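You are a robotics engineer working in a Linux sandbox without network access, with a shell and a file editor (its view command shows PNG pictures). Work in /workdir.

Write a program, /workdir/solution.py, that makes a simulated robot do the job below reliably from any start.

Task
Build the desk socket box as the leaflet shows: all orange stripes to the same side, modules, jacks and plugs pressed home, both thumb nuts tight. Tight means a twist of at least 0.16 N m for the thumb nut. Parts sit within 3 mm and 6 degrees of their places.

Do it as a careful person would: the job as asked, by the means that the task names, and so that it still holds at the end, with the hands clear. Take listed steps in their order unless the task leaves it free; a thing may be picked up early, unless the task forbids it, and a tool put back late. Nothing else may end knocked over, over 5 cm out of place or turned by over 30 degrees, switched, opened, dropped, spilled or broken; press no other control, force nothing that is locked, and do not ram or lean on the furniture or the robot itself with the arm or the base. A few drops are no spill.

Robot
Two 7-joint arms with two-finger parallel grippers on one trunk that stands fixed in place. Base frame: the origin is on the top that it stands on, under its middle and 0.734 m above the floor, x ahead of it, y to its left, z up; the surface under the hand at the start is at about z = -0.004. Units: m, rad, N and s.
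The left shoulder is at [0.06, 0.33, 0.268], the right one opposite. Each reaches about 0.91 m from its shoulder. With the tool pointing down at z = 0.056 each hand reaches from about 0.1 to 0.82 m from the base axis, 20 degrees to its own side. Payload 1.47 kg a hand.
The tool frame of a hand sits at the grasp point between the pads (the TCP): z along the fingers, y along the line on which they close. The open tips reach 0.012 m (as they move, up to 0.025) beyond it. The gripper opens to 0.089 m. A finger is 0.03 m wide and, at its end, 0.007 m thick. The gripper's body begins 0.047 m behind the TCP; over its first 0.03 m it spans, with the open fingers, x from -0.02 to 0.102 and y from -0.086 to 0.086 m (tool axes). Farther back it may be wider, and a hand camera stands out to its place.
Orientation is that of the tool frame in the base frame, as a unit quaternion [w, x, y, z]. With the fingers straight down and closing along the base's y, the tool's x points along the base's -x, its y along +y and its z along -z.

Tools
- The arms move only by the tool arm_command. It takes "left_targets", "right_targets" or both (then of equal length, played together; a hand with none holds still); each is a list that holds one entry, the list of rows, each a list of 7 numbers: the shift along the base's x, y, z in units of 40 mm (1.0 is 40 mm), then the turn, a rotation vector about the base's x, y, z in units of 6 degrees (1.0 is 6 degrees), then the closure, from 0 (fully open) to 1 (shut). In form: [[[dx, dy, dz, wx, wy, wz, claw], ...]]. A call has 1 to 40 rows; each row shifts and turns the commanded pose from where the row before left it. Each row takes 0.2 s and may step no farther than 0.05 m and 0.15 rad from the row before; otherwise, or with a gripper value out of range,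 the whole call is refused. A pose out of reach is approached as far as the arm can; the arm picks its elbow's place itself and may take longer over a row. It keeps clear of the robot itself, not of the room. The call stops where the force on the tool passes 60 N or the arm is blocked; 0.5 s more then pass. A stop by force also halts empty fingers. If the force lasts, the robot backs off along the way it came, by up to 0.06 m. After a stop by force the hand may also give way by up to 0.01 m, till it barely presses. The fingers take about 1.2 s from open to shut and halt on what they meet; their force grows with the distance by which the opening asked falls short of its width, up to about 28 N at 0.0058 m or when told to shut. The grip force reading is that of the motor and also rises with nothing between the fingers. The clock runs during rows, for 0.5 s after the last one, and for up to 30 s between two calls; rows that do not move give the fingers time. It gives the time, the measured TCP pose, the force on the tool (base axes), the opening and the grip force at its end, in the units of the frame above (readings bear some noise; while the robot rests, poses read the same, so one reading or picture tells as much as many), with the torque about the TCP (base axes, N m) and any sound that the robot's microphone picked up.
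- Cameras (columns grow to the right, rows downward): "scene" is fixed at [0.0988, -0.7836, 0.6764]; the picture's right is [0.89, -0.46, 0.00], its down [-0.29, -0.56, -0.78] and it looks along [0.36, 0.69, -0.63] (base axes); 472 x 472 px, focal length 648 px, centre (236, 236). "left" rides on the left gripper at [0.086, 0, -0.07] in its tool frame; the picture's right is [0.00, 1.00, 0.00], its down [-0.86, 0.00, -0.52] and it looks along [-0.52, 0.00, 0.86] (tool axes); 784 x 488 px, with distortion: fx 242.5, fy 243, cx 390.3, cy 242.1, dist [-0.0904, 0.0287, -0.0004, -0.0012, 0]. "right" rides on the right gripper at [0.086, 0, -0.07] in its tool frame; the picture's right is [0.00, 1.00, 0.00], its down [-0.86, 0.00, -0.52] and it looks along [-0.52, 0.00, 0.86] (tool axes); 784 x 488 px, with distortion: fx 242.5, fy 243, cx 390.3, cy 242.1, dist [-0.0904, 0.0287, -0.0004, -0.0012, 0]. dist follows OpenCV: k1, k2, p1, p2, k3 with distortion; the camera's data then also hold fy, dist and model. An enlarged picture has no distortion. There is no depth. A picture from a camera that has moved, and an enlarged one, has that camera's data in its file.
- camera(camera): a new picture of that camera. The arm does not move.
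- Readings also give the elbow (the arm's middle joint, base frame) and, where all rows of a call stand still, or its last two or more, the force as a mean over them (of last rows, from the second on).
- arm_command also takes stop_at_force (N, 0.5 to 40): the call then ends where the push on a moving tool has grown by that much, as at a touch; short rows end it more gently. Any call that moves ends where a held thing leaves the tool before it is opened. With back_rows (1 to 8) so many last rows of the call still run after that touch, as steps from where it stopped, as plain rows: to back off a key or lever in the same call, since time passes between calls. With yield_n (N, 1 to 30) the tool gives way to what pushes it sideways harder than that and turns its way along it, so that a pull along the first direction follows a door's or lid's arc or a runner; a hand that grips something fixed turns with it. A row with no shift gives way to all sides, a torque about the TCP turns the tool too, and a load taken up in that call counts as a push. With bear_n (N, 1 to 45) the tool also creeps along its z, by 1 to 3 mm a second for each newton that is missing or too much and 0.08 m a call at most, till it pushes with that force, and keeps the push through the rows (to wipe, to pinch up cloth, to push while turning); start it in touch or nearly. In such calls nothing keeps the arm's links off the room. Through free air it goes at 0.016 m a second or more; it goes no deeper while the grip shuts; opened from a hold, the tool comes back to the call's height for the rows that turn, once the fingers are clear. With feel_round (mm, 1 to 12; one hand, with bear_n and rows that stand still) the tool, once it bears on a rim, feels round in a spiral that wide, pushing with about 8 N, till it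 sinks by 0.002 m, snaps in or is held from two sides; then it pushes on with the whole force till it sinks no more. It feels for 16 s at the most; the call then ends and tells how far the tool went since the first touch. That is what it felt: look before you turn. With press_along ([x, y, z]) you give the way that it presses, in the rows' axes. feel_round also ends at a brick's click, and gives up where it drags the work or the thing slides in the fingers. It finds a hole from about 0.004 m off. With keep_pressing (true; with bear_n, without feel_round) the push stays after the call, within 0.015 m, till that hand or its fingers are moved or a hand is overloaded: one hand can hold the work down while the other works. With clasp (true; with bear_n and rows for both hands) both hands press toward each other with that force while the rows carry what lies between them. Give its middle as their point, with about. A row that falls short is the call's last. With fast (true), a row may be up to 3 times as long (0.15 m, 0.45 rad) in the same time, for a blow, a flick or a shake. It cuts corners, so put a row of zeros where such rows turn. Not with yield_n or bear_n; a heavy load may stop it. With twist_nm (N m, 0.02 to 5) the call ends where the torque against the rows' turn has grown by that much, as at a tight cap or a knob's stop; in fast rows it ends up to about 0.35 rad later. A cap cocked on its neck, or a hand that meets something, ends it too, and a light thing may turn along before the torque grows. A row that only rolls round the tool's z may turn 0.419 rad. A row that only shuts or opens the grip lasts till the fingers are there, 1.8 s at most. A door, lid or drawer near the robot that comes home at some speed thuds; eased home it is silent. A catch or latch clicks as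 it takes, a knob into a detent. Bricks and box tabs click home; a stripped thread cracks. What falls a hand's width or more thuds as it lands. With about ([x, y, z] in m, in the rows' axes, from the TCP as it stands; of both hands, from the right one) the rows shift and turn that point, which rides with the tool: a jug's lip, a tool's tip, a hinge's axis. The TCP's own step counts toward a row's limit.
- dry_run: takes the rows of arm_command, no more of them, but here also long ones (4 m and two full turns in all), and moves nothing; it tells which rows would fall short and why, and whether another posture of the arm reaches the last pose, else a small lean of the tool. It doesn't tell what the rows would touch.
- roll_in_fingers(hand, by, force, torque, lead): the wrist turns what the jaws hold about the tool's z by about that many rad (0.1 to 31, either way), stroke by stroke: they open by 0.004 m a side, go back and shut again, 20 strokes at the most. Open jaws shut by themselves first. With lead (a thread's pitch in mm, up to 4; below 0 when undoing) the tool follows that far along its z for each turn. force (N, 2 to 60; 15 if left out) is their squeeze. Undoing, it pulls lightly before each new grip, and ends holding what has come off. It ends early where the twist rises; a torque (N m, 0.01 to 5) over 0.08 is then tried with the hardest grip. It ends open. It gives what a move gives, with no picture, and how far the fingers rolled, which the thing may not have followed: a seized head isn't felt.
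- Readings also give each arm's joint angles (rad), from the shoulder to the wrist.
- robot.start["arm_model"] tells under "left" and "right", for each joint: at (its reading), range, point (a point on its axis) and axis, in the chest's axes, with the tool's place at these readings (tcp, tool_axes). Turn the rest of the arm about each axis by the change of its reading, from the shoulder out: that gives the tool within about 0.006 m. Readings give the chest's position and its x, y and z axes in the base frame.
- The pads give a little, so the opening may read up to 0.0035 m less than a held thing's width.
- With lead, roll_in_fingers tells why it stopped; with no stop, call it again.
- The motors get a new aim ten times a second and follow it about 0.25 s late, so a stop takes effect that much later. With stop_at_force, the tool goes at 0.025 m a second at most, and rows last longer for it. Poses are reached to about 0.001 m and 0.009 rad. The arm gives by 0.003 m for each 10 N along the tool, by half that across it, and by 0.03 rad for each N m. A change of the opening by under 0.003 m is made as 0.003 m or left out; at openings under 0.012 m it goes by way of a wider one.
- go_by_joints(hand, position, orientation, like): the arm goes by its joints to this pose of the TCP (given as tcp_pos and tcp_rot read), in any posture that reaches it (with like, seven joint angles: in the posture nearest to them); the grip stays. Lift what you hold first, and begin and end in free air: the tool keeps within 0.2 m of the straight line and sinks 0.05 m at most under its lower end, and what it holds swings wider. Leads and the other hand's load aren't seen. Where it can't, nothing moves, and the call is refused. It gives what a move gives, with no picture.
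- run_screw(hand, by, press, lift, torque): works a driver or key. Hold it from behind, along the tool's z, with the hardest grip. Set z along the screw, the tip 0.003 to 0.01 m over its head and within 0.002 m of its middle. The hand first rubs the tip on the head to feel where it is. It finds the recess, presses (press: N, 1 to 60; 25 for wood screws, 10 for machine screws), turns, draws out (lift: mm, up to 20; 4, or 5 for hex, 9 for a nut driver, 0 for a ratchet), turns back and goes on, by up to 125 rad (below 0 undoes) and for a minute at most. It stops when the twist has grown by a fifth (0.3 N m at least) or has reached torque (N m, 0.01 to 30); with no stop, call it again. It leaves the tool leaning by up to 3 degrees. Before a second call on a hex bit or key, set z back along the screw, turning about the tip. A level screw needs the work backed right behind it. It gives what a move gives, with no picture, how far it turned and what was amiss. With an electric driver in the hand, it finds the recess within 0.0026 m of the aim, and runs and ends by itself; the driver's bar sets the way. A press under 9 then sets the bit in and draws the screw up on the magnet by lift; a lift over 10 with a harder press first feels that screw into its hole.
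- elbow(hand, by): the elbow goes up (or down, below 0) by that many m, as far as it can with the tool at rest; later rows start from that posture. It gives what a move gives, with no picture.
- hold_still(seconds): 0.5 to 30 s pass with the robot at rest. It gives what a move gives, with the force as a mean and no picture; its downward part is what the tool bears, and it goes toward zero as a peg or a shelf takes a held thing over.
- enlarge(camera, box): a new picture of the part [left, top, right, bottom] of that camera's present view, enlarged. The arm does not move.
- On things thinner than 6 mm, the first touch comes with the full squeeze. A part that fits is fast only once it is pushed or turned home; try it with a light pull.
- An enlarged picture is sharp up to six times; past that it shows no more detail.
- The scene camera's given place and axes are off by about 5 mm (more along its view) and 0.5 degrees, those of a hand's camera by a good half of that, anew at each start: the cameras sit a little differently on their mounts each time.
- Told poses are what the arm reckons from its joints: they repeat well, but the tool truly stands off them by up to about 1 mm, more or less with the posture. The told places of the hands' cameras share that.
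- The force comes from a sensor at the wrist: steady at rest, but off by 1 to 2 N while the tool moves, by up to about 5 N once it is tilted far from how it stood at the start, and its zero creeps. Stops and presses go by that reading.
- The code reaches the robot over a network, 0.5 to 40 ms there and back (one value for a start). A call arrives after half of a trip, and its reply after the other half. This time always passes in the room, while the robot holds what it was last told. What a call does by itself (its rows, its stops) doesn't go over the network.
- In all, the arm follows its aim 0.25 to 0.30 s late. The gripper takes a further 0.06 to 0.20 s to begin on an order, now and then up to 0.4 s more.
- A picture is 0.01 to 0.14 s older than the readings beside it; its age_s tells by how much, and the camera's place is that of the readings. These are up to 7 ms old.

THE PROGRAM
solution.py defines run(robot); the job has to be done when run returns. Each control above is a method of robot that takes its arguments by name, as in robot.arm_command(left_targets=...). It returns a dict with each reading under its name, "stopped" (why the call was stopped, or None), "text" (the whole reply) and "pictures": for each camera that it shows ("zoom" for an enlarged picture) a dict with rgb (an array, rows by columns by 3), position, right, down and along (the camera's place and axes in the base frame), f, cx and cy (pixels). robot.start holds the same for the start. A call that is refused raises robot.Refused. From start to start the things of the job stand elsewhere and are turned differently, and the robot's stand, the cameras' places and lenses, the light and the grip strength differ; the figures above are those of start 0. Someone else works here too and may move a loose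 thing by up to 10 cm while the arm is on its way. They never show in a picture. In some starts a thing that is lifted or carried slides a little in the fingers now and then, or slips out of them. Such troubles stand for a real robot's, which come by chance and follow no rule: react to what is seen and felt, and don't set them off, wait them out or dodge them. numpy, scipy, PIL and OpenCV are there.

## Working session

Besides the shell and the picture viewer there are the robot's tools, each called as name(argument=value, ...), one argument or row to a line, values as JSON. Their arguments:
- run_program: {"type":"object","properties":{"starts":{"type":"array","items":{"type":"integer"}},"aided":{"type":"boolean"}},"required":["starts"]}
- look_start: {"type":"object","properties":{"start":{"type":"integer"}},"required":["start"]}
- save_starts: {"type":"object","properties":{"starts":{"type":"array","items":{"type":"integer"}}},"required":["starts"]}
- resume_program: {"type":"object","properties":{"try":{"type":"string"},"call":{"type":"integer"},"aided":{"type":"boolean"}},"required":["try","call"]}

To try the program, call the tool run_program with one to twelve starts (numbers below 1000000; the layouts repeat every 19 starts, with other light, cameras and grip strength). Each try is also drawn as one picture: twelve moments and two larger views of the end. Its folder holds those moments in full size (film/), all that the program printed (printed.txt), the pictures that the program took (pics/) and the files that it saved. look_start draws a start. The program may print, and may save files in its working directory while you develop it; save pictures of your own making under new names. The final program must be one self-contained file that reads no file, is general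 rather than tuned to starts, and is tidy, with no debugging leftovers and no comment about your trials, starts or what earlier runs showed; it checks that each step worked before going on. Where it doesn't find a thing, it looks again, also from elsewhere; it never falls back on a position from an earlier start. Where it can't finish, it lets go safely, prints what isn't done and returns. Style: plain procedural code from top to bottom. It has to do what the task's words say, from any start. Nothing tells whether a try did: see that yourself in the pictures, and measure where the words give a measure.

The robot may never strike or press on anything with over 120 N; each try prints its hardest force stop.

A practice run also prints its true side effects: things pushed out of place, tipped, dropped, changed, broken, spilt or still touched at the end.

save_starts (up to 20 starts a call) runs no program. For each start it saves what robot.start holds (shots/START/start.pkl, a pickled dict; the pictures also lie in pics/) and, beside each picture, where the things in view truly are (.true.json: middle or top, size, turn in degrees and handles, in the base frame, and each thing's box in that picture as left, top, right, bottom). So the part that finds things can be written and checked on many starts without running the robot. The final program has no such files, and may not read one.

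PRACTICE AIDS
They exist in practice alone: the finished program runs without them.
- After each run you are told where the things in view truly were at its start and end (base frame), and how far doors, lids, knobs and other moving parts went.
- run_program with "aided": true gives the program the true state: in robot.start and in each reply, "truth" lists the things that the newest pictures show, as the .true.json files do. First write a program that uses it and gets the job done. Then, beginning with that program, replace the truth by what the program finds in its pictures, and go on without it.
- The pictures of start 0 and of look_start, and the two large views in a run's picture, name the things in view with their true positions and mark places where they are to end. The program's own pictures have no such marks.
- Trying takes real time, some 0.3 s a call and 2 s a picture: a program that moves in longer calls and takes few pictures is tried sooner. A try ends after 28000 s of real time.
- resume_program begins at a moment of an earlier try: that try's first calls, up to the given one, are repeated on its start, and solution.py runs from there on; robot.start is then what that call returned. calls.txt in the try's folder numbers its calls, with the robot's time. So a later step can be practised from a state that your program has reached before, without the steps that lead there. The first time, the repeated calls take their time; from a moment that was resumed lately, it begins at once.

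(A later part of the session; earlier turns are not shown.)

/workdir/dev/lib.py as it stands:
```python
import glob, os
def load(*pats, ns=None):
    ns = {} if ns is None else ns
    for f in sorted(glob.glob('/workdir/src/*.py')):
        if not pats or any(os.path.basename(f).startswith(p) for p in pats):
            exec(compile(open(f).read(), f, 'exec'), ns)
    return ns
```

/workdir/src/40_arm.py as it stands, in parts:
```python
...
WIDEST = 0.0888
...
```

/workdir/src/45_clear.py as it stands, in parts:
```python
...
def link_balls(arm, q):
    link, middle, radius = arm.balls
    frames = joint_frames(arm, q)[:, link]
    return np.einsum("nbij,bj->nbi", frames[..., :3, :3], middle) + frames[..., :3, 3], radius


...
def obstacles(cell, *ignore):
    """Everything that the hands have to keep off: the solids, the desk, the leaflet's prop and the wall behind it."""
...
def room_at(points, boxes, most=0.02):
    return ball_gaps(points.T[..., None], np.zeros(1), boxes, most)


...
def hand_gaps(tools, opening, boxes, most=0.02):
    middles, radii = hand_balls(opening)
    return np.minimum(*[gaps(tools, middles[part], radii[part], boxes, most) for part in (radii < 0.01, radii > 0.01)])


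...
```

```bash
cd /workdir; cat src/30_fit.py src/55_look.py
```

```text
# ---------------------------------------------------------------- fitting a shape to a picture

def camera_pose(picture):
    return pose(nearest_turn(np.transpose([picture["right"], picture["down"], picture["along"]])), picture["position"])


def make_view(picture, camera):
    """An enlarged picture, balanced so that the grey desk top is neutral, with its camera."""
    rgb = np.asarray(picture["rgb"], np.float32)
    few = rgb[::6, ::6].reshape(-1, 3)
    tint = np.log((few + 4) / (few.mean(1, keepdims=True) + 4))
    plain = (np.abs(tint).max(1) < 0.2) & (few.mean(1) > 35) & (few.max(1) < 250)
    if plain.mean() > 0.1:
        rgb = rgb * np.exp(-np.median(tint[plain], 0)).astype(np.float32)
    levels = [cv2.GaussianBlur(rgb, (0, 0), 0.7)]
    for _ in range(3):
        levels.append(cv2.pyrDown(levels[-1]))
    return dict(levels=levels, camera=camera, f=float(picture["f"]), size=np.array(rgb.shape[1::-1]),
                centre=np.array([picture["cx"], picture["cy"]]) - 0.5, screens=[], frames=np.zeros((0, 2, 2)))


def project(view, points):
    c = apply(inverse(view["camera"]), points)
    return c[..., :2] / np.maximum(c[..., 2:], 0.01) * view["f"] + view["centre"]


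def onto_level(view, pixels, z):
    """Where the rays of these pixels meet the level plane at height z."""
    rays = np.concatenate([(pixels - view["centre"]) / view["f"], np.ones_like(pixels[..., :1])], -1)
    rays = rays @ view["camera"][:3, :3].T
    eye = view["camera"][:3, 3]
    return eye + rays * (z - eye[2]) / np.minimum(rays[..., 2:], -0.05)


def colours_at(view, pixels, level=0):
    at = (pixels / 2 ** level).astype(np.float32).reshape(len(pixels), -1, 2)
    found = cv2.remap(view["levels"][level], at, None, cv2.INTER_LINEAR, borderMode=cv2.BORDER_REPLICATE)
    return found.reshape(pixels.shape[:-1] + (3,))


def hidden(points, eye, t, boxes, grow):
    """Which points are hidden from the eye by the boxes of a shape at pose t."""
    back = inverse(t)
    start, towards = apply(back, points), apply(back, eye) - apply(back, points)
    length = np.linalg.norm(towards, axis=1, keepdims=True)
    rate = length / np.where(np.abs(towards) < 1e-9, 1e-9, towards)
    a = (boxes[None, :, 0] - grow - start[:, None]) * rate[:, None]
    b = (boxes[None, :, 1] + grow - start[:, None]) * rate[:, None]
    enter, leave = np.minimum(a, b).max(2), np.maximum(a, b).min(2)
    return ((leave > np.maximum(enter, 2.5 * MM if grow < 0 else 0)) & (enter < length)).any(1)


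def set_screens(view, screens):
    """Tells the view which boxes, each with its pose, may hide things, and notes where they are in the picture."""
    ends = np.array([apply(t, corners(box[0] - 3 * MM, box[1] + 3 * MM)) for t, box in screens])
    ahead = apply(inverse(view["camera"]), ends)[..., 2] > 0.01
    pixels = project(view, ends)
    view.update(screens=screens, frames=np.stack([pixels.min(1), pixels.max(1)], 1))
    view["frames"][~ahead.all(1)] = (0, 0), view["size"]
    view["frames"][~ahead.any(1)] = -np.inf


def unscreened(view, points, grow=0.5 * MM):
    """Which points lie in the picture with nothing known before them."""
    pixels, frames = project(view, points), view["frames"]
    good = ((pixels > 3) & (pixels < view["size"] - 4)).all(1)
    for i in np.nonzero(((frames[:, 0] < pixels.max(0)) & (frames[:, 1] > pixels.min(0))).all(1))[0]:
        near = good & ((pixels > frames[i, 0]) & (pixels < frames[i, 1])).all(1)
        if near.any():
            good[near] = ~hidden(points[near], view["camera"][:3, 3], view["screens"][i][0], view["screens"][i][1][None], grow)
    return good


def visible_points(view, shape, t, points):
    return unscreened(view, points) & ~hidden(points, view["camera"][:3, 3], t, shape["boxes"], -0.4 * MM)


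def edge_samples(view, shape, t, about, spacing):
    """Points on the visible edges, with their outward normals and their rates of motion along these."""
    e, eye, r = shape["edges"], view["camera"][:3, 3], t[:3, :3]
    count = np.maximum(1, np.round(np.linalg.norm(e["b"] - e["a"], axis=1) / spacing)).astype(int)
    k = np.repeat(np.arange(len(count)), count)
    s = (np.arange(len(k)) - np.repeat(np.cumsum(count) - count, count) + 0.5) / count[k]
    points = apply(t, e["a"][k] + (e["b"] - e["a"])[k] * s[:, None])
    along, n1, n2 = unit(e["b"] - e["a"])[k] @ r.T, e["n1"][k] @ r.T, e["n2"][k] @ r.T
    ray = unit(eye - points)
    f1, f2, printed = (n1 * ray).sum(1), (n2 * ray).sum(1), e["printed"][k]
    crease = (np.minimum(f1, f2) > 0) & ~printed
    side = unit(np.cross(ray, along))
    side *= np.where((side * np.where(printed[:, None], n2, n1 + n2)).sum(1) < 0, -1, 1)[:, None]
    bevel = e["bevel"][k, None]
    points = points + bevel * (np.where(crease[:, None], unit(n1 + n2), side) - n1 - n2)
    good = np.where(printed, f1 > 0.15, np.where(crease, (np.minimum(f1, f2) > 0.2) & ~e["round"][k], np.maximum(f1, f2) > 0.05))
    good &= (np.abs((ray * along).sum(1)) < 0.97) & visible_points(view, shape, t, points)
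    points, along, side, crease, k, s = (v[good] for v in (points, along, side, crease, k, s))
    pixels = project(view, points)
    tangent = unit(project(view, points + 1e-4 * along) - pixels)
    normal = tangent[:, ::-1] * [-1, 1]
    rate = ((project(view, points + 1e-4 * side) - pixels) * normal).sum(1, keepdims=True) / 1e-4
    pull = side * np.abs(rate)
    return dict(pixels=pixels, tangent=tangent, normal=normal * np.sign(rate), scale=np.abs(rate[:, 0]),
                rates=np.hstack([pull, np.cross(points - about, pull)]), points=points, edge=k, at=s,
                contrast=e["contrast"][k] * ~crease[:, None], weight=e["weight"][k] * np.where(crease, 0.5, 1))


def edge_strength(view, samples, reach, step, spacing):
    """How much the picture looks like each edge, at steps along its normal; from 0 to 1."""
    level = int(np.clip(np.floor(np.log2(max(step, 1)) + 0.3), 0, 3))
    offsets = np.arange(-reach - 1, reach + 2) * step
    width = np.minimum(samples["scale"] * spacing * 0.3, 6 * step)[:, None, None]
    line = samples["pixels"][:, None] + offsets[None, :, None] * samples["normal"][:, None]
    rgb = sum(colours_at(view, line + j * width * samples["tangent"][:, None], level) for j in (-1, 0, 1)) / 3
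    light = cv2.blur(rgb.mean(2), (7, 1))[:, 1:-1, None] + 15
    slope = (rgb[:, :-2] - rgb[:, 2:]) / light
    signed, size = np.maximum((slope * samples["contrast"][:, None]).sum(2), 0), 0.7 * np.linalg.norm(slope, axis=2)
    strength = np.where(samples["contrast"].any(1)[:, None], np.sqrt(signed * np.maximum(signed, np.minimum(size, 4 * signed))), size)
    return strength / (strength + 0.15)


def search_pose(view, shape, t, about, span, spacing, tries):
    """The best of many poses within span (three shifts, three turns) of t, and its score."""
    samples = edge_samples(view, shape, t, about, spacing)
    if len(samples["pixels"]) < 6:
        return t, 0.0
    steps = SPREAD[:tries] * span
    moves = steps @ samples["rates"].T
    step = max(1.0, np.percentile(np.abs(moves[:50]), 80) / 5)
    reach = int(np.abs(moves).max() / step) + 2
    strength = edge_strength(view, samples, reach, step, spacing).astype(np.float32)
    strength = cv2.GaussianBlur(strength, (5, 1), 0.8) - 0.5 * cv2.blur(strength, (13, 1))
    found = strength[np.arange(len(strength)), np.rint(moves / step).astype(int) + reach]
    scores = found @ samples["weight"] / samples["weight"].sum() - 0.01 * (SPREAD[:tries] ** 2).mean(1)
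    best = int(np.argmax(scores))
    return nudged(t, steps[best], about), float(scores[best])


def edge_offsets(view, samples, gate, spacing):
    """How far, in pixels, the nearest fitting edge of the picture lies from each sample, and its strength."""
    gate = max(2.0, gate * np.median(samples["scale"]))
    reach = int(gate) + 2
    strength = edge_strength(view, samples, reach, 1.0, spacing)
    offsets = np.arange(1 - reach, reach)
    before, middle, after = strength[:, :-2], strength[:, 1:-1], strength[:, 2:]
    peaks = middle * ((middle >= before) & (middle > after)) * np.exp(-(offsets / gate) ** 2)
    i, j = np.arange(len(peaks)), peaks.argmax(1)
    a, b, c = (v[i, j] / (1.001 - v[i, j]) for v in (before, middle, after))
    return offsets[j] + np.clip(0.5 * (a - c) / np.minimum(a - 2 * b + c, -1e-6), -0.5, 0.5), middle[i, j] * (peaks[i, j] > 0)


def polish_pose(views, shapes, t, about, sigma, prior, spacing, gates):
    """Least squares on the edges in all views, held to the prior pose by sigma; also the share of edges met."""
    share = 0.0
    for gate in gates:
        rates, offsets, weights, total = [], [], [], 0.0
        for view, shape in zip(views, shapes):
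            samples = edge_samples(view, shape, t, apply(t, about), spacing)
            if len(samples["pixels"]) < 4:
                continue
            offset, strength = edge_offsets(view, samples, gate, spacing)
            noise = np.maximum(0.4 * gate * samples["scale"], 0.8)
            rates.append(samples["rates"] / noise[:, None])
            offsets.append(offset / noise)
            weights.append(samples["weight"] * np.clip((strength - 0.08) / 0.3, 0, 1))
            total += samples["weight"].sum()
        if not rates:
            return t, 0.0
        rates, offsets, weights = np.vstack(rates), np.concatenate(offsets), np.concatenate(weights)
        away = np.concatenate([apply(t, about) - apply(prior, about), turn_between(prior, t)])
        step = np.zeros(6)
        for _ in range(4):
            w = weights / (1 + (offsets - rates @ step) ** 2) ** 1.5
            step = np.linalg.solve(rates.T * w @ rates + np.diag(sigma ** -2.0), rates.T * w @ offsets - away / sigma ** 2)
        share = float(weights @ (np.abs(offsets - rates @ step) < 1.6) / total)
        t = nudged(t, step, apply(t, about))
    return t, share


def fit_pose(view, shape, guess, span, sigma=None):
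    """The pose of a shape within about span of the guess, and the share of its edges that were found."""
    span = np.asarray(span, float)
    sigma = np.maximum(span if sigma is None else np.asarray(sigma, float), 1e-5)
    t, about, spacing = guess, shape["middle"], shape["spacing"]
    pixel = np.linalg.norm(apply(t, about) - view["camera"][:3, 3]) / view["f"]
    while True:
        t, _ = search_pose(view, shape, t, apply(t, about), span, 1.5 * spacing, 2500)
        if span[:3].max() < max(1.6 * MM, 4 * pixel):
            break
        span = span * 0.4
    return polish_pose([view], [shape], t, about, sigma, guess, spacing, (0.7 * MM, 0.5 * MM, 0.35 * MM))


SPREAD = np.vstack([np.zeros(6), 2 * qmc.Halton(6, seed=0).random(4000) - 1])
# ---------------------------------------------------------------- the hand cameras

def enlarged(cell, arm, box):
    picture = cell.robot.enlarge(camera=arm.hand, box=[int(round(v)) for v in box])["pictures"]["zoom"]
    tool = camera_pose(picture) @ inverse(arm.told_camera)
    view = make_view(picture, tool @ arm.camera)
    view.update(arm=arm, tool=tool, width=arm.width)
    keep(cell, arm, picture, view)  # dev
    return view


def view_of(cell, arm, points):
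    """An enlarged picture that shows these points, as far as the camera sees them."""
    lens = arm.lens
    seen = apply(inverse(arm.tool @ arm.camera), points)
    seen[:, 2] = np.maximum(seen[:, 2], 0.5 * np.linalg.norm(seen[:, :2], axis=1))
    matrix = np.array([[lens["f"], 0, lens["cx"]], [0, lens["fy"], lens["cy"]], [0, 0, 1]], float)
    pixels = cv2.projectPoints(seen, np.zeros(3), np.zeros(3), matrix, np.array(lens["dist"], float))[0][:, 0]
    size = np.array(lens["rgb"].shape[1::-1])
    lo, hi = np.clip([pixels.min(0), pixels.max(0)], 0, size)
    half = size / 2 * np.clip(((hi - lo) / size).max(), 1 / 6, 0.75)
    middle = np.clip((lo + hi) / 2, half, size - half)
    return enlarged(cell, arm, [*(middle - half), *(middle + half)])


def finger_shape(opening):
    """The edges of the finger tips that a hand's own camera sees."""
    tip, dark, edges = tip_of(opening) / MM, contrast("black", "desk"), []
    for s in (-1, 1):
        y = s * opening / 2 / MM
        edges += [edge((-11, y - 0.1 * s, tip - 1.2), (11, y - 0.1 * s, tip - 1.2), -s * Y, Z, dark, 0, True),
                  edge((-14.1, y - 0.1 * s, tip - 4), (-14.1, y - 0.1 * s, tip - 34), -s * Y, -X, dark, 0, True),
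                  edge((16, y + 7 * s, tip - 5), (16, y + 7 * s, tip - 18), X, s * Y, dark, 0, True),
                  edge((15.1, y + 2.6 * s, tip - 1), (15.1, y + 6.2 * s, tip - 1), X, Z, dark, 0, True, 3)]
    return dict(edges=edge_table(edges), boxes=np.zeros((0, 2, 3)), spacing=2 * MM)


def calibrate(cell, arm):
    """Finds how the camera truly sits on the hand, from pictures of the fingers; the share of their edges found."""
    views, shapes = [], []
    for opening in (0.027, 0.058, 0.085):
        set_opening(cell, arm, opening)
        shapes.append(finger_shape(arm.width))
        tips = box_at((0, 0, tip_of(arm.width) - 0.017), (0.022, arm.width / 2 + 0.013, 0.023))
        views.append(view_of(cell, arm, apply(arm.tool, corners(*tips))))
        views[-1]["camera"] = arm.told_camera
    t, origin = np.eye(4), np.zeros(3)
    for span in ((5, 5, 5, 0, 0, 0), (2, 2, 2, 10, 10, 10)):
        t, _ = search_pose(views[1], shapes[1], t, origin, np.array(span) * MM, 2 * MM, 4000)
    t, share = polish_pose(views, shapes, t, origin, np.array([4, 4, 4, 8, 8, 8]) * MM, np.eye(4), 2 * MM, np.array([1, 0.7, 0.5, 0.3, 0.2]) * MM)
    arm.camera = inverse(t) @ arm.told_camera
    log("calibrated", arm.hand, t[:3, 3] / MM, turn_between(np.eye(4), t) / DEG, share)  # dev
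    return share


def new_cell(robot):
    start = robot.start
    cell = Record(robot=robot, arms=[new_arm(start, hand) for hand in ("left", "right")], desk=-0.004, heard="", reserved=[],
                  dice=np.random.default_rng(0), housing=new_thing("housing", 0.3 * MM),
                  leaflet=new_thing("leaflet", 7 * MM), stand=new_thing("stand", 2 * MM))
    cell.parts = [new_thing(name, 2.5 * MM) for step in STEPS for name, _ in step]
    cell.things = [cell.housing, cell.leaflet, cell.stand, *cell.parts]
    note(cell, start)
    for arm in cell.arms:
        arm.lens = start["pictures"][arm.hand]
        arm.camera = arm.told_camera = inverse(arm.tool) @ camera_pose(arm.lens)
    return cell


def strain(slack, gap):
    """What it costs to come near a joint's limit or an obstacle; without end beyond them."""
    cost = 3 * np.clip(1 - slack / 0.45, 0, None) ** 2 + 3 * np.clip(1 - gap / (8 * MM), 0, None) ** 2
    return np.where((slack > 0.06) & (gap > 0), cost, np.inf)


def misgiving(arm, tools):
    """What it costs to try poses like those at which the arm has failed."""
    apart = [np.linalg.norm(tools[:, :2, 3] - t[:2, 3], axis=1) / 0.06 + np.linalg.norm(tools[:, :3, :3] - t[:3, :3], axis=(1, 2)) / 0.4
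             for t in arm.failed]
    return sum(4 * np.exp(-distance ** 2) for distance in apart)


def effort(arm, q):
    return 0.15 * np.abs(q - arm.q).max(-1)


def vantages(cell, middle, distance, arms):
    """Arms and tool poses for a look at a point from above, the best first."""
    yaws, slants = np.arange(0, 360, 20) * DEG, np.array([(0, 13), (0, 30), (-25, 25), (-40, 30)]) * DEG
    axes = np.array([turn(Z * yaw) @ DOWN @ turn(Y * lean) for yaw in yaws for lean, _ in slants])
    lean, off = np.tile(slants, (len(yaws), 1)).T
    eyes = middle - distance * (np.cos(off)[:, None] * axes[:, :, 2] - np.sin(off)[:, None] * axes[:, :, 0])
    found = []
    for arm in arms:
        boxes = obstacles(cell) + parked_solids(other_of(cell, arm))
        tools = np.array([pose(r, eye - r @ arm.camera[:3, 3]) for r, eye in zip(axes, eyes)])
        q, slack = joints_for(arm, tools)
        gap = np.minimum(hand_gaps(tools, arm.width, boxes, 0.05), arm_gaps(arm, q, boxes)) - 0.03
        cost = strain(slack, gap) + effort(arm, q) + misgiving(arm, tools) + off - lean
        found += [(c, arm, tool) for c, tool in zip(cost, tools) if np.isfinite(c)]
    return [(arm, tool) for _, arm, tool in sorted(found, key=lambda f: f[0])]


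def park(cell, arm):
    """Takes an arm out of the other's way."""
    spots = parking_spots(arm)
    if np.linalg.norm(arm.tool[:3, 3] - spots[0, :3, 3]) > 0.02:
        q, slack = joints_for(arm, spots)
        travel(cell, arm, spots[np.argmin(strain(slack, 1) + effort(arm, q))])


def reach(cell, arm, target, opening=None):
    park(cell, other_of(cell, arm))
    travel(cell, arm, target, opening)


def go_and_look(cell, middle, distance):
    """Takes a camera over a point, by chance in one of the better ways, and gives its arm."""
    choices = vantages(cell, middle, distance, [arm for arm in cell.arms if not arm.held])[:6]
    for i in np.argsort(np.arange(len(choices)) + 6 * cell.dice.random(len(choices)))[:3]:
        try:
            reach(cell, *choices[i])
            return choices[i][0]
        except Setback as setback:
            log(setback)  # dev
            continue
    raise Setback("found no place to look from")
```

```bash
cd /workdir; cat src/60_find.py
```

```text
# ---------------------------------------------------------------- finding things in a picture

HUES = dict(red=(359, 17), orange=(21, 13), wood=(33, 12), yellow=(45, 14), brass=(42, 14), green=(115, 45), blue=(222, 24), purple=(272, 26))
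WORK_AREA = np.array([(-0.04, -0.82), (0.76, 0.82)])
SURE = 0.5  # the least rating of a true sighting
RESTING = np.array([10 * MM, 10 * MM, 0.7 * MM, 0.7 * DEG, 0.7 * DEG, 20 * DEG])  # how free a pose on the desk is


def ramp(value, zero, one):
    return np.clip((value - zero) / (one - zero), 0, 1)


def screen_off(cell, view, *ignore):
    """Tells the view what may hide things in it."""
    arm = view["arm"]
    screens = [(view["tool"], box) for box in hand_screens(view["width"])]
    screens += [(t, box + np.array([[-1], [1]]) * 0.8 * margin * (margin > 0.02)) for t, box, margin in solids(cell, *ignore)]
    if arm.held and arm.held not in ignore:
        screens += [(view["tool"] @ arm.in_hand, box) for box in arm.held.shape["boxes"]]
    set_screens(view, screens)


def open_desk(cell, view):
    """At a quarter of the picture's size: where it shows nothing that is known."""
    rows, columns = view["levels"][2].shape[:2]
    points = onto_level(view, 4.0 * np.stack(np.meshgrid(np.arange(columns), np.arange(rows)), -1).reshape(-1, 2), cell.desk)
    inside = ((points[:, :2] > WORK_AREA[0]) & (points[:, :2] < WORK_AREA[1])).all(1)
    return (inside & unscreened(view, points, 2 * MM)).reshape(rows, columns)


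def judge_paints(cell, view, *ignore):
    """Adds to the view, for each paint, how much each pixel looks like it, and what but the ignored may hide things."""
    screen_off(cell, view)
    small = view["levels"][2]
    plain = open_desk(cell, view) & (small.min(2) > 0.8 * small.max(2))
    hue, tint, light = cv2.split(cv2.cvtColor(view["levels"][0] / 255, cv2.COLOR_RGB2HSV))
    light = light * 255 / np.median(small.max(2)[plain] if plain.sum() > 300 else small.max(2))
    like = {paint: np.exp(-(((hue - at + 180) % 360 - 180) / width) ** 4) * ramp(tint, 0.14, 0.28) for paint, (at, width) in HUES.items()}
    like["desk"] = like["steel"] = like["pin"] = dull = ramp(tint, 0.36, 0.2)
    like["hole"] = ramp(light, 0.85, 0.55)
    like["black"] = like["hole"] * ramp(tint * light, 0.25, 0.15)
    like["white"] = dull * ramp(light, 0.95, 1.35)
    like["grey"] = dull * ramp(light, 0.35, 0.6) * ramp(light, 1.7, 1.35)
    view["like"] = np.array([like[paint] for paint in PAINT], np.float32)
    screen_off(cell, view, *ignore)


def likeness(view, paints, pixels):
    column, row = (np.minimum(np.maximum(pixels[..., i] + 0.5, 0), view["size"][i] - 1).astype(int) for i in (0, 1))
    return view["like"][paints, row, column]


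def facing(view, points, normals):
    """How much of each bit of surface the camera sees; faces in the light count most."""
    return np.maximum((unit(view["camera"][:3, 3] - points) * normals).sum(-1), 0) * (0.6 + 0.4 * normals[..., 2])


def in_sight(view, shape, t):
    """The share of a shape's near side that is in the picture and unhidden, and how well its paints agree there."""
    skin = shape["skin"]
    points = apply(t, skin["points"])
    weight = skin["areas"] * facing(view, points, skin["normals"] @ t[:3, :3].T)
    weight *= ~hidden(points, view["camera"][:3, 3], t, shape["boxes"], -0.4 * MM)
    seen = weight * visible_points(view, shape, t, points)
    if not seen.any():
        return 0.0, 0.0
    area = np.bincount(skin["paints"], seen)
    agreed = np.bincount(skin["paints"], seen * likeness(view, skin["paints"], project(view, points)))
    return seen.sum() / weight.sum(), (agreed / np.sqrt(area + 1e-12)).sum() / np.sqrt(area).sum()


def rated_fit(view, shape, guess, span, sigma=RESTING):
    """A shape's fitted pose and its rating from 0 to 1, by edges and paints."""
    t, share = fit_pose(view, shape, guess, span, sigma)
    sight, agreement = in_sight(view, shape, t)
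    return share * agreement * min(1, sight / 0.7), t


def long_guesses(view, paint, z, reach, side):
    """Poses of a long thing whose edge at y = side, from -reach to reach, borders a patch of this paint; with that patch."""
    mask = cv2.morphologyEx((view["like"][list(PAINT).index(paint)] > 0.5).astype(np.uint8), cv2.MORPH_CLOSE, np.ones((5, 5)))
    for contour in cv2.findContours(mask, cv2.RETR_EXTERNAL, cv2.CHAIN_APPROX_SIMPLE)[0]:
        ring = onto_level(view, cv2.approxPolyDP(contour, 3, True)[:, 0].astype(float), z)
        for a, b in zip(ring, np.roll(ring, -1, 0)):
            if 0.08 < np.linalg.norm(b - a) < 2.2 * reach:
                along = unit(b - a)
                axes = np.column_stack([along, np.cross(Z, along), Z])
                on_line = (ring[np.abs((ring - a) @ axes[:, 1]) < 8 * MM] - a) @ along
                for end, s in ((a + on_line.min() * along, -1), (a + on_line.max() * along, 1)):
                    if unscreened(view, end + s * 0.015 * along[None])[0]:
                        yield pose(axes, end - axes @ (s * reach, side, 0)), contour


def covered(view, shape, t, contour):
    """The share of a patch of the picture that a shape would cover."""
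    patch = cv2.drawContours(np.zeros(view["size"][::-1], np.uint8), [contour], 0, 1, -1)
    pixels = np.argwhere(patch)[::1 + int(patch.sum()) // 500, ::-1].astype(float)
    return hidden(onto_level(view, pixels, t[2, 3] - 0.01), view["camera"][:3, 3], t, shape["boxes"], 3 * MM).mean()


def find_long(cell, view, thing):
    """Looks for the housing, the stand or the leaflet."""
    paint, height, reach, side, lean = dict(housing=("orange", DECK * MM, 0.145, -0.029, 0), stand=("wood", 0.027, 0.095, -0.025, 0),
                                            leaflet=("white", 0.002, 0.212, 0, LEAFLET_LEAN))[thing.name]
    screen_off(cell, view, thing)
    lift = 1 * MM if cell.housing.pose is not None else 12 * MM
    span, sigma = (10 * MM, 10 * MM, lift, 0, 0, 2.5 * DEG), (0.02, 0.02, lift, 0.003, 0.003, 0.1)
    best = 0.0, None
    for guess, contour in long_guesses(view, paint, cell.desk + height, reach, side):
        guess = shifted(guess, -Z * height) @ pose(turn(-X * lean))
        if in_sight(view, thing.shape, guess)[1] > 0.4 and (not lean or guess[0, 1] > 0.5 and guess[0, 3] > 0.3):
            t, share = fit_pose(view, thing.shape, guess, span, sigma)
            sight, agreement = in_sight(view, thing.shape, t)
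            rating = share * agreement * min(1, sight / (0.15 if lean else 0.4)) * covered(view, thing.shape, t, contour)
            best = max(best, (rating, t), key=lambda found: found[0])
    log("  long", thing.name, best[0])  # dev
    if best[0] > max(0.4, thing.rating):
        thing.rating, thing.pose = best


def spots_of(cell, view, free, paint):
    """Places on the desk where the unexplained part of the picture shows a blob of this paint."""
    like = cv2.resize(view["like"][list(PAINT).index(paint)], free.shape[::-1], interpolation=cv2.INTER_AREA) * free
    middle = onto_level(view, view["size"][None] / 2, cell.desk)
    scale = view["f"] / 4 / apply(inverse(view["camera"]), middle)[0, 2]
    if paint in ("black", "white"):
        like -= cv2.morphologyEx(like, cv2.MORPH_OPEN, np.ones((2 * int(scale * 0.04) + 1,) * 2))
    blurred = cv2.GaussianBlur(like, (0, 0), scale * dict(black=7, white=7, orange=2).get(paint, 4) * MM)
    size = 2 * int(scale * 0.012) + 3
    rows, columns = np.nonzero((blurred == cv2.dilate(blurred, np.ones((size, size)))) & (blurred > 0.4))
    order = np.argsort(-blurred[rows, columns])[:12]
    return 4.0 * np.column_stack([columns, rows])[order]


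def rough_poses(cell, view, shape, rests, pixel):
    """The few resting poses near a pixel in which a shape's paints fit the picture best."""
    skin, found = shape["sketch"], []
    spins = np.array([pose(turn(Z * yaw)) for yaw in np.arange(0, 360, 15) * DEG])
    span = 0.55 * (shape["hi"] - shape["lo"]).max()
    steps = grid((-span, -span, 0), (span, span, 0), span / 5.5)
    for rest in rests:
        height = apply(rest, shape["middle"])[2]
        spot = onto_level(view, pixel[None], cell.desk + height)[0]
        poses = spins @ rest
        poses[:, :3, 3] = spot - poses[:, :3, :3] @ shape["middle"]
        points = spread_over(poses, skin["points"])
        weight = skin["areas"] * facing(view, points, np.einsum("nij,bj->nbi", poses[:, :3, :3], skin["normals"]))
        used = weight.any(0)
        moves = project(view, spot + steps) - project(view, spot)
        like = likeness(view, skin["paints"][used], project(view, points[:, used])[:, None] + moves[None, :, None])
        scores = np.einsum("nsb,nb->ns", like - 0.5, weight[:, used])
        best, step = scores.max(1), scores.argmax(1)
        peaks = (best >= np.roll(best, 1)) & (best > np.roll(best, -1)) | (best == best.max())
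        found += [(best[n], shifted(poses[n], steps[step[n]])) for n in np.nonzero(peaks & (best > 0.15 * weight.sum(1)))[0]]
    found.sort(key=lambda guess: -guess[0])
    return [t for score, t in found if score > 0.8 * found[0][0]][:4]


def centre_of(thing):
    return apply(thing.pose, thing.shape["middle"])


def settled(cell, shape, t):
    """Pose t, laid squarely on the desk if it nearly lies so."""
    down = max((t[:3, :3] @ rest[2, :3] for rest in shape["rests"]), key=lambda up: up[2])
    laid = nudged(t, np.r_[0, 0, 0, np.cross(down, Z)], apply(t, shape["middle"]))
    gap = bottom_of(shape, laid) - cell.desk
    return shifted(laid, -Z * gap) if down[2] > np.cos(5 * DEG) and abs(gap) < 5 * MM else t


def best_turned(view, names, t, span):
    """The best rated of these kinds of part, at pose t or a quarter turn or more from it: rating, name and pose."""
    found = []
    for name, quarters in itertools.product(names, range(4)):
        guess = nudged(t, np.array([0, 0, 0, 0, 0, quarters * np.pi / 2]), apply(t, SHAPES[name]["middle"]))
        rating, fitted = rated_fit(view, SHAPES[name], guess, span)
        found.append((rating, name, fitted))
    return max(found, key=lambda guess: guess[0])


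def identify(cell, view, pixel, paint):
    """What lies on the desk at a pixel of this paint: rating, name and pose."""
    best, taken = (0.0, None, None), solids(cell) + obstacles(cell)[-2:] * (cell.leaflet.pose is not None)
    names = [name for name, kind in KINDS.items() if paint in kind.paints]
    for usual in (True, False):
        for name in names:
            shape = SHAPES[name]
            rests = [t for t in shape["rests"] if (abs(t[2, :3] @ KINDS[name].lies) > 0.9 and t[2, 2] > -0.9) == usual]
            for guess in rough_poses(cell, view, shape, rests, pixel):
                if load_gaps(np.eye(4)[None], shape, guess, taken)[0] > -8 * MM:
                    rating, t = rated_fit(view, shape, guess, (5 * MM, 5 * MM, 0, 0, 0, 10 * DEG))
                    rating *= (1 if usual else 0.85) * (load_gaps(np.eye(4)[None], shape, t, taken)[0] > -5 * MM)
                    best = max(best, (rating, name, t), key=lambda guess: guess[0])
        if best[0] > SURE + 0.1:
            break
    if best[0] > SURE - 0.15:
        best = max(best, best_turned(view, best[1:2], best[2], (3 * MM, 3 * MM, 0, 0, 0, 4 * DEG)), key=lambda guess: guess[0])
    return best


def lose(part):
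    part.last_seen, part.pose, part.rating, part.seated = centre_of(part), None, 0.0, False


def find_parts(cell, view):
    """Checks the loose parts that should be in the view, puts a name to whatever else lies there, and gives those seen."""
    loose, seen = [part for part in cell.parts if not part.seated and part is not view["arm"].held], []
    doubtful = []
    for part in loose:
        guesses = [settled(cell, part.shape, part.pose)] if part.pose is not None else []
        if part.name == "stick light" and not guesses and cell.stand.pose is not None:
            guesses = [cell.stand.pose @ pose(place=(x, 0, 0.015)) for x in (-0.07, 0.07)]
        for guess in guesses:
            screen_off(cell, view, part)
            if in_sight(view, part.shape, guess)[0] > 0.7:
                rating, t = rated_fit(view, part.shape, guess, (5 * MM, 5 * MM, 0, 0, 0, 8 * DEG))
                log("  check", part.name, rating)  # dev
                if rating > SURE:
                    part.pose, part.rating = t, rating
                    seen.append(part)
                elif len(guesses) == 1:
                    doubtful += [(part, guess)] * bool(rating > 0.6 * SURE)
                    lose(part)
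    for paint in ("blue", "white", "red", "green", "purple", "yellow", "orange", "black"):
        screen_off(cell, view)
        for pixel in spots_of(cell, view, open_desk(cell, view), paint):
            screen_off(cell, view)
            waiting = [part for part in loose if paint in KINDS[part.name].paints and part not in seen]
            if waiting and unscreened(view, onto_level(view, pixel[None], cell.desk + 3 * MM))[0]:
                rating, name, t = identify(cell, view, pixel, paint)
                log("  blob", paint, pixel, name, rating)  # dev
                part = min((part for part in waiting if part.name == name), key=lambda part: part.rating, default=None)
                if part and rating > np.clip(part.rating, SURE, 0.7):
                    part.pose, part.rating = t, rating
                    seen.append(part)
    for part, guess in doubtful:
        if part.pose is None and load_gaps(np.eye(4)[None], part.shape, guess, solids(cell, cell.stand))[0] > -5 * MM:
            part.pose = guess
    return seen


def take_in(cell, view):
    """Learns what it can from a picture of the desk, and gives the loose parts that it shows."""
    judge_paints(cell, view)
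    for thing in (cell.housing, cell.leaflet, cell.stand):
        if thing.rating < 0.6:
            find_long(cell, view, thing)
            if thing is cell.housing and thing.pose is not None:
                cell.desk = thing.pose[2, 3]
    return find_parts(cell, view) if cell.housing.rating == 1 else []


def find_leaflet(cell):
    """Looks ahead from well back, where the leaflet can't be in the way, till its place is sure."""
    for y in (0.0, 0.15, -0.15, 0.05, -0.05):
        if cell.leaflet.rating < 0.6:
            arm = go_and_look(cell, np.array([0.52, y, 0.05]), 0.48)
            take_in(cell, view_of(cell, arm, corners((0.42, y - 0.32, 0), (0.6, y + 0.32, 0.1))))
    if cell.leaflet.pose is None:
        raise Setback("can't find the leaflet")


def search(cell, wanted, looks):
    """Looks over the desk, where they most likely are, till the wanted things are found."""
    spots = grid((0.04, -0.75, 0), (0.72, 0.75, 0), 0.03) + Z * (cell.desk + 0.015)
    usual = np.exp(-(((spots[:, :2] - (0.34, -0.05)) / (0.3, 0.55)) ** 2).sum(1))
    apart = np.linalg.norm(spots[:, None] - spots, axis=2)
    unseen = np.ones(len(spots))
    for _ in range(looks):
        missing = [thing for thing in wanted if thing.pose is None]
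        if not missing:
            return
        chance = usual + sum(20 * np.exp(-((spots - thing.last_seen) ** 2).sum(1) / 0.1 ** 2) for thing in missing if thing.last_seen is not None)
        chance *= room_at(spots, obstacles(cell, *cell.parts)) > 0.01
        best = np.argmax(np.exp(-(apart / 0.15) ** 4) @ (chance * unseen))
        unseen[apart[best] < 0.15] *= 0.5
        log("search", [thing.name for thing in missing], spots[best])  # dev
        try:
            arm = go_and_look(cell, spots[best], 0.36)
        except Setback:
            continue
        view = view_of(cell, arm, spots[apart[best] < 0.2])
        take_in(cell, view)
        screen_off(cell, view, *cell.parts)
        for step in corners((-0.02, -0.02, 0), (0.02, 0.02, 0))[::2]:
            unseen[unscreened(view, spots + step)] *= 0.55


def seated_parts(cell):
    return [part for part in cell.parts if part.seated]


def move_housing(cell, t):
    cell.housing.pose = level(t)
    for part in seated_parts(cell):
        part.pose = cell.housing.pose @ part.seat


def assembly(cell, *ignore):
    """The shape of the housing with all that sits in it."""
    shapes = [(cell.housing.shape, np.eye(4))] + [(part.shape, part.seat) for part in seated_parts(cell) if part not in ignore]
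    tables = [dict(shape["edges"], **{end: apply(t, shape["edges"][end]) for end in ("a", "b")},
                   **{side: shape["edges"][side] @ t[:3, :3].T for side in ("n1", "n2")}) for shape, t in shapes]
    boxes = np.vstack([np.sort(apply(t, shape["boxes"]), 1) for shape, t in shapes])
    return dict(cell.housing.shape, boxes=boxes, spacing=5 * MM, edges={key: np.concatenate([table[key] for table in tables]) for key in tables[0]})


def measure_housing(cell):
    """Fixes the housing's pose, and with it the desk's height, once two pictures of all of it agree."""
    housing, before = cell.housing, None
    span, sigma = (8 * MM, 8 * MM, 3 * MM, 0, 0, 2 * DEG), (0.02, 0.02, 0.01, 0.003, 0.003, 0.1)
    for _ in range(4):
        arm = go_and_look(cell, apply(housing.pose, Z * 0.04), 0.3)
        view = view_of(cell, arm, apply(housing.pose, hull_points(housing.shape) * (1.3, 1, 1)))
        screen_off(cell, view, housing, *seated_parts(cell))
        shape = assembly(cell)
        t, share = max((fit_pose(view, shape, housing.pose @ pose(place=X * 0.012 * i), span, sigma) for i in range(-10, 11)), key=lambda fit: fit[1])
        log("housing", t[:3, 3] / MM, turn_between(np.eye(4), t) / DEG, share)  # dev
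        if share > 0.6 and before is not None and off_by(t, before) < 4 * MM:
            move_housing(cell, line(t, before, 3)[1])
            cell.desk, housing.rating = housing.pose[2, 3], 1.0
            return take_in(cell, view)
        if share > 0.5:
            before = t
            move_housing(cell, t)
    lose(housing)
    raise Setback("the housing isn't where it seemed to be")
```

```bash
cd /workdir; cat dev/data.py dev/pr.py dev/e_run.py dev/devlog.py dev/B dev/L dev/S dev/V dev/ed.py; ls dev runs
```

```text
import sys; sys.path.insert(0,'/workdir/dev')
import lib, pickle, time, glob, os; lib.load(ns=globals())
np.set_printoptions(suppress=True,precision=3,linewidth=200)
def log(*a): pass
def metas(run):
    out=[]
    with open(run+'/views.pkl','rb') as f:
        while True:
            try: out.append(pickle.load(f))
            except EOFError: return out
def get_view(run,n,M=None):
    m=(M or metas(run))[n-1]; v=make_view(dict(m['picture'],rgb=cv2.imread('%s/z/%03d.jpg'%(run,n))[...,::-1]),m['camera'])
    v.update(tool=m['tool'],meta=m); set_screens(v,[(m['tool'],b) for b in hand_screens(m['width'])]); return v
def image(v,gain=None):
    im=v['levels'][0][...,::-1]; return np.clip(im*(gain or 125/np.median(im)),0,255).astype(np.uint8).copy()
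def draw(view,shape,t,im=None,col=(0,255,0),r=3):
    if im is None: im=image(view)
    for p in edge_samples(view,shape,t,t[:3,3],shape['spacing']/2)['pixels']: cv2.circle(im,tuple(np.rint(p*4).astype(int)),r,col,-1,cv2.LINE_AA,2)
    return im
def sheet(ims,n,k=1,out='/workdir/v/a.png'):
    ims=[cv2.resize(i,None,fx=k,fy=k,interpolation=cv2.INTER_AREA) for i in ims]
    while len(ims)%n: ims.append(ims[0]*0)
    cv2.imwrite(out,np.vstack([np.hstack(ims[i:i+n]) for i in range(0,len(ims),n)]))
def offline_cell(start):
    st=pickle.load(open(f'/workdir/shots/{start%19}/start.pkl','rb')); c=new_cell(Record(start=st))
    for a in c.arms: a.q=np.array([-1.08,-0.474,0,2.284,0,1.332,0]); a.tool=tools_at(a,a.q[None])[0]
    return c
def attach(c,v):
    m=v['meta']; a=[a for a in c.arms if a.hand==m['hand']][0]
    for o in c.arms: o.q=np.array([-1.08,-0.474,0,2.284,0,1.332,0]); o.tool=tools_at(o,o.q[None])[0]
    a.q=m['q']; a.tool=m['tool']; a.width=m['width']; v.update(arm=a,width=m['width']); return v
def state(path):
    """offline cell from a saved state"""
    d=pickle.load(open(path,'rb')); c=offline_cell(0); c.desk=d['desk']; c.dice=d['dice']; vars(c).update(d['extra'])
    for o,v in zip(c.things+c.arms,d['things']+d['arms']):
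        vars(o).update({k:c.things[x[1]] if isinstance(x,tuple) and x[:1]==('thing',) else x for k,x in v.items() if k not in ('margin',)})
    return c
exec(open('/workdir/dev/data.py').read())
import re,collections
P=pickle.load(open('/workdir/runs/029_start0/probe.pkl','rb')); c=offline_cell(0); L,R=c.arms
for p in P:
    m=re.search(r'\(row (\d+): ([^;]*);',p['text']); p['row'],p['why']=(int(m[1]),m[2]) if m else (41,'none')
    p['t']=shifted(p['a'],-p['d']*0.008*(p['row']-1.5)); p['qq']=joints_for(R,p['t'][None],p['q'])[0][0]
if __name__=='__main__':
    print(P[0]['keys'][:6],P[0]['text'][:700]); print(collections.Counter((p['kind'],p['why']) for p in P))
real_new_cell = new_cell
def new_cell(robot):
    if isinstance(robot, Record): return real_new_cell(robot)
    other = resumed(robot)
    if other:
        for p in other.parts:
            if p.seated and not DEV.get("has_home"): p.home = p.name != "red jack"
        if not DEV.get("has_home") and other.parts[12].pose is not None and other.parts[12].pose[2, 3] > 0.03:
            p = other.parts[12]; p.seated = p.home = True; p.seat = STEPS[3][0][1]
        for p in other.parts:
            if p.seated: p.seat[:3, 3] = min([s[:3, 3] for st in STEPS for _, s in st], key=lambda v: np.linalg.norm(v - p.seat[:3, 3]))
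        return other
    return real_new_cell(Counted(robot))


def dev_end(cell):
    try:
        free_hands(cell)
        arm = go_and_look(cell, apply(cell.housing.pose, Z * 0.05), 0.3)
        view_of(cell, arm, apply(cell.housing.pose, corners((-0.19, -0.04, 0), (0.0, 0.04, 0.1))))
        view_of(cell, arm, apply(cell.housing.pose, corners((0.0, -0.04, 0), (0.19, 0.04, 0.08))))
    except Exception: log(traceback.format_exc())


real_run = run
def run(robot):
    try: real_run(robot)
    except Exception: log(traceback.format_exc()); print("CRASH")
    log("END cpu %.0f" % time.process_time())
import os, pickle, time, traceback
np.set_printoptions(suppress=True, precision=3, linewidth=200)
DEV = dict(n=0, t=0.0, views=[], truth={}, out=None)
def log(*a):
    if DEV["out"] is None: DEV["out"] = open("log.txt", "a", buffering=1)
    if len(a) == 1 and isinstance(a[0], dict):
        r = a[0]; DEV["t"] = r["time"]; DEV["reply"] = r; DEV["n"] += 1
        for t in r.get("truth") or []: DEV["truth"][(t["name"], tuple(t["centre"]))] = t
        skip = ("stops so far", "time", "left_", "right_", "chest", "left joints", "right joints", "truth", "arm_model")
        extra = [l for l in r["text"].split("\n") if l.strip() and not l.startswith(skip)]
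        if extra and DEV["n"] > 1: print("%6.1f   >>" % DEV["t"], " | ".join(extra)[:500], file=DEV["out"])
        return
    print("%6.1f" % DEV["t"], *[round(float(v), 4) if isinstance(v, (float, np.floating)) else v for v in a], file=DEV["out"])
def keep(cell, arm, picture, view):
    n = len(DEV["views"]); view["n"] = n
    DEV["views"].append(n)
    meta = dict(hand=arm.hand, t=DEV["t"], width=arm.width, q=arm.q, tool=view["tool"], camera=view["camera"], told=arm.told_camera, desk=cell.desk, in_hand=arm.in_hand if arm.held else None, held=arm.held and arm.held.name, hand_camera=arm.camera,
                picture={k: v for k, v in picture.items() if k != "rgb"}, things=[(t.name, t.pose) for t in cell.things])
    os.makedirs("z", exist_ok=True); cv2.imwrite("z/%03d.jpg" % (n + 1), np.asarray(picture["rgb"])[..., ::-1], [cv2.IMWRITE_JPEG_QUALITY, 96, cv2.IMWRITE_JPEG_SAMPLING_FACTOR, cv2.IMWRITE_JPEG_SAMPLING_FACTOR_444])
    with open("views.pkl", "ab") as f: pickle.dump(meta, f)
    log("  picture", n + 1, arm.hand)
class Counted:
    """Counts the calls, so that a saved state names the call to resume from."""
    def __init__(s, robot): s.robot = robot; s.start = robot.start; s.Refused = robot.Refused
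    def __getattr__(s, name):
        def call(**k):
            r = getattr(s.robot, name)(**k)
            DEV["calls"] = DEV.get("calls", 0) + 1
            return r
        return call
def plain(v, cell):
    if isinstance(v, Record): return ("thing", cell.things.index(v))
    return v
def save_state(cell, tag):
    note(cell, cell.robot.hold_still(seconds=0.5))
    d = dict(desk=cell.desk, things=[{k: plain(v, cell) for k, v in vars(t).items() if k not in ("shape", "kind")} for t in cell.things],
             arms=[{k: plain(v, cell) for k, v in vars(a).items()} for a in cell.arms], calls=DEV.get("calls", 0), t=DEV["t"], dice=cell.dice,
             extra={k: v for k, v in vars(cell).items() if k not in ("robot", "arms", "things", "parts", "housing", "leaflet", "stand", "dice", "desk")})
    for a in d["arms"]: a["lens"] = dict(a["lens"], rgb=np.zeros(np.shape(a["lens"]["rgb"])[:2] + (0,)))
    os.makedirs("state", exist_ok=True); pickle.dump(d, open("state/%04d.pkl" % d["calls"], "wb")); log("STATE", tag, "call", d["calls"])
def load_state(robot, path):
    d = pickle.load(open(path, "rb")); st = pickle.load(open("/workdir/shots/0/start.pkl", "rb"))
    cell = new_cell(Record(start=st, Refused=robot.Refused)); cell.robot = Counted(robot); cell.desk = d["desk"]; cell.dice = d["dice"]; vars(cell).update(d["extra"])
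    for o, v in zip(cell.things + cell.arms, d["things"] + d["arms"]):
        vars(o).update({k: cell.things[x[1]] if isinstance(x, tuple) and x[:1] == ("thing",) else x for k, x in v.items() if k not in ("margin",)})
    DEV["calls"] = d["calls"]; DEV["t"] = d["t"]; DEV["has_home"] = "home" in d["things"][0]
    return cell
def resumed(robot):
    """The saved state that belongs to the moment that this run is resumed from, or None."""
    import glob
    st = robot.start
    if "time" not in st: return load_state(robot, "/workdir/" + open("/workdir/dev/resume.txt").read().strip())
    if st["time"] < 0.1: return None
    for f in sorted(glob.glob("/workdir/runs/*/state/*.pkl"), reverse=True):
        d = pickle.load(open(f, "rb"))
        if abs(d["t"] - st["time"]) < 1.0 and all(np.abs(a["q"] - st[a["hand"] + "_joint angles"]).max() < 0.04 for a in d["arms"]):
            log("RESUMED", f, d["t"], st["time"]); cell = load_state(robot, f); note(cell, st); return cell
    raise RuntimeError("no state for %s" % st["time"])
#!/usr/bin/env python3
"""B run: setbacks and oddities of each start of a run"""
import sys, glob, re, itertools
for r in sorted(glob.glob('/workdir/runs/%s*' % sys.argv[1])):
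    ev=[]; cur=''
    for l in open(r + '/log.txt'):
        t,rest=l[:6].strip().split('.')[0],l[7:].strip()
        if rest.startswith('====='): cur=rest[6:].replace(' module','')
        if rest.startswith('SETBACK'): ev.append((t,rest[8:70].replace(' module','').replace('the ','')))
        elif rest.startswith(('SLID','felt','nut felt','Traceback')): ev.append((t,rest.split(' [')[0][:9]+':'+cur))
        elif 'heard:' in rest and re.search('heard: (?!snap)',rest): ev.append((t,re.search('heard: [a-z ,]*',rest)[0]))
        elif rest.startswith('END'): ev.append((t,rest))
    print(r.split('_')[-1]+':','; '.join('%s %s%s'%(g[0][0],k,' x%d'%len(g)*(len(g)>1)) for k,g in ((k,list(g)) for k,g in itertools.groupby(ev,key=lambda e:e[1]))))
#!/bin/bash
# L run [n] [width]: tail of the log without the noise
sed -e 's/stops so far: [0-9]*, the hardest at [0-9]* N//; s/; the commanded pose.*//; s/: the force on the tool changed by as much as was asked/ TOUCH/; s/ ([a-z]* hand)//; s/  */ /g' /workdir/runs/$1*/log.txt | grep -v -e blob -e ' check' -e ' long' -e picture -e ' travel ' -e '>> *$' | cut -c1-${3:-160} | tail -${2:-40}
#!/usr/bin/env python3
"""S run: the saved states with the call numbers to resume from"""
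import sys, glob
for r in sorted(glob.glob('/workdir/runs/%s*' % sys.argv[1])):
    calls = {l.split()[1]: l.split()[0] for l in open(r + '/calls.txt') if 'hold_still' in l}
    print(r.split('/')[-1], '; '.join('%s %s' % (' '.join(l.split()[2:-2]), calls.get(l.split()[0])) for l in open(r + '/log.txt') if ' STATE ' in l and (len(sys.argv) < 3 or sys.argv[2] in l)))
#!/usr/bin/env python3
"""V run cols scale n..: sheet of pictures -> v/a.png"""
import sys,glob,cv2,numpy as np
run=sorted(glob.glob('/workdir/runs/%s*'%sys.argv[1]),key=len)[0]; n=int(sys.argv[2]); k=float(sys.argv[3]); ims=[]
for i in sys.argv[4:]:
    im=cv2.imread('%s/z/%03d.jpg'%(run,int(i))).astype(float); im=(255*(im/np.percentile(im,99.5)).clip(0,1)**.75).astype(np.uint8)
    im=cv2.resize(im,None,fx=k,fy=k,interpolation=cv2.INTER_AREA); cv2.putText(im,i,(3,16),0,.55,(255,0,255),2); ims.append(im)
while len(ims)%n: ims.append(ims[0]*0)
cv2.imwrite('/workdir/v/a.png',np.vstack([np.hstack(ims[i:i+n]) for i in range(0,len(ims),n)]))
def sub(f,a,b,n=1):
    f=f if '/' in f else [x for x in __import__('glob').glob('/workdir/src/%s*.py'%f)][0]
    s=open(f).read(); assert s.count(a)>=1,(f,a); open(f,'w').write(s.replace(a,b) if n==0 else s.replace(a,b,n))
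def redef(f,name,text):
    """replace top-level function `name` by text"""
    import re
    f=f if '/' in f else [x for x in __import__('glob').glob('/workdir/src/%s*.py'%f)][0]
    s=open(f).read(); m=re.search(r'^def %s\(.*?(?=^\S|\Z)'%name,s,re.S|re.M); assert m,(f,name)
    open(f,'w').write(s[:m.start()]+(text.strip('\n')+'\n\n\n' if text.strip() else '')+s[m.end():])
dev:
B
L
S
V
ba.py
ba1.py
ba2.py
ba3.py
ba4.py
base0.py
build.py
c1.py
c2.py
d1.py
d2.py
d3.py
data.py
devlog.py
e_nut.py
e_probe.py
e_run.py
e_survey.py
e_try.py
ed.py
fake.py
hue.py
k1.py
last.sh
lf.py
lib.py
o2.py
ortho.py
ov.py
p1.py
pole.py
pr.py
resume.txt
tile.py
tr.py

runs:
002_start1
003_start0
004_start12
005_start2
006_start2
007_start2
008_start2
009_start2
009_start3
009_start4
009_start5
010_start14
010_start8
010_start9
011_start0
011_start3
012_start0
012_start10
012_start11
012_start14
012_start3
012_start5
013_start1
013_start13
013_start15
013_start16
013_start17
013_start18
013_start2
013_start4
013_start6
013_start7
014_start18
015_start1
016_start1
017_start1
018_start1
019_start1
020_start1
021_start1
022_start1
023_start1
024_start1
025_start1
026_start1
027_start1
028_start19
028_start21
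028_start22
028_start23
028_start24
028_start25
029_start0
```

```bash
cd /workdir; cat > dev/pr2.py <<'E'
__name__='x'
exec(open('/workdir/dev/pr.py').read())
B=obstacles(c)[:-4]
B=[b for b in B if b[1][1,2]!=c.desk]
names=['footR','footL','mfoot','mast','bracket','colL','colR','shL','shR']
print(len(B))
rows=[]
for p in P:
    if p['row']<41 and 'other' not in p['why']:
        hg=[hand_gaps(p['t'][None],WIDEST,[b],0.2)[0] for b in B]
        m,r=link_balls(R,p['qq'][None])
        ag=np.array([[room_at(m[0,i][None],[b],0.3)[0]-r[i] for b in B] for i in range(8,18)])
        rows.append((p['kind'],p['why'][:40],p['row'],min(hg),names[int(np.argmin(hg))],ag.min(),np.unravel_index(ag.argmin(),ag.shape)[0]+8,names[np.unravel_index(ag.argmin(),ag.shape)[1]], np.linalg.norm((p['t'][:3,3]-R.shoulder)[:2]),p['t'][2,3], np.degrees(np.arccos(-p['t'][2,2]))))
import collections
print(collections.Counter(r[:2] for r in rows))
for r in rows[::max(1,len(rows)//45)]: print('%s %s %d hand %.3f %s arm %.3f ball %d %s r %.3f z %.3f lean %.0f'%r)
print(R.point, R.balls)
E
python3 dev/pr2.py
```

```text
10Traceback (most recent call last):
  File "/workdir/dev/pr2.py", line 13, in <module>
    rows.append((p['kind'],p['why'][:40],p['row'],min(hg),names[int(np.argmin(hg))],ag.min(),np.unravel_index(ag.argmin(),ag.shape)[0]+8,names[np.unravel_index(ag.argmin(),ag.shape)[1]], np.linalg.norm((p['t'][:3,3]-R.shoulder)[:2]),p['t'][2,3], np.degrees(np.arccos(-p['t'][2,2]))))
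                                                                                                                                         ~~~~~^^^^^^^^^^^^^^^^^^^^^^^^^^^^^^^^^^^^^^^^^^^
IndexError: list index out of range
```

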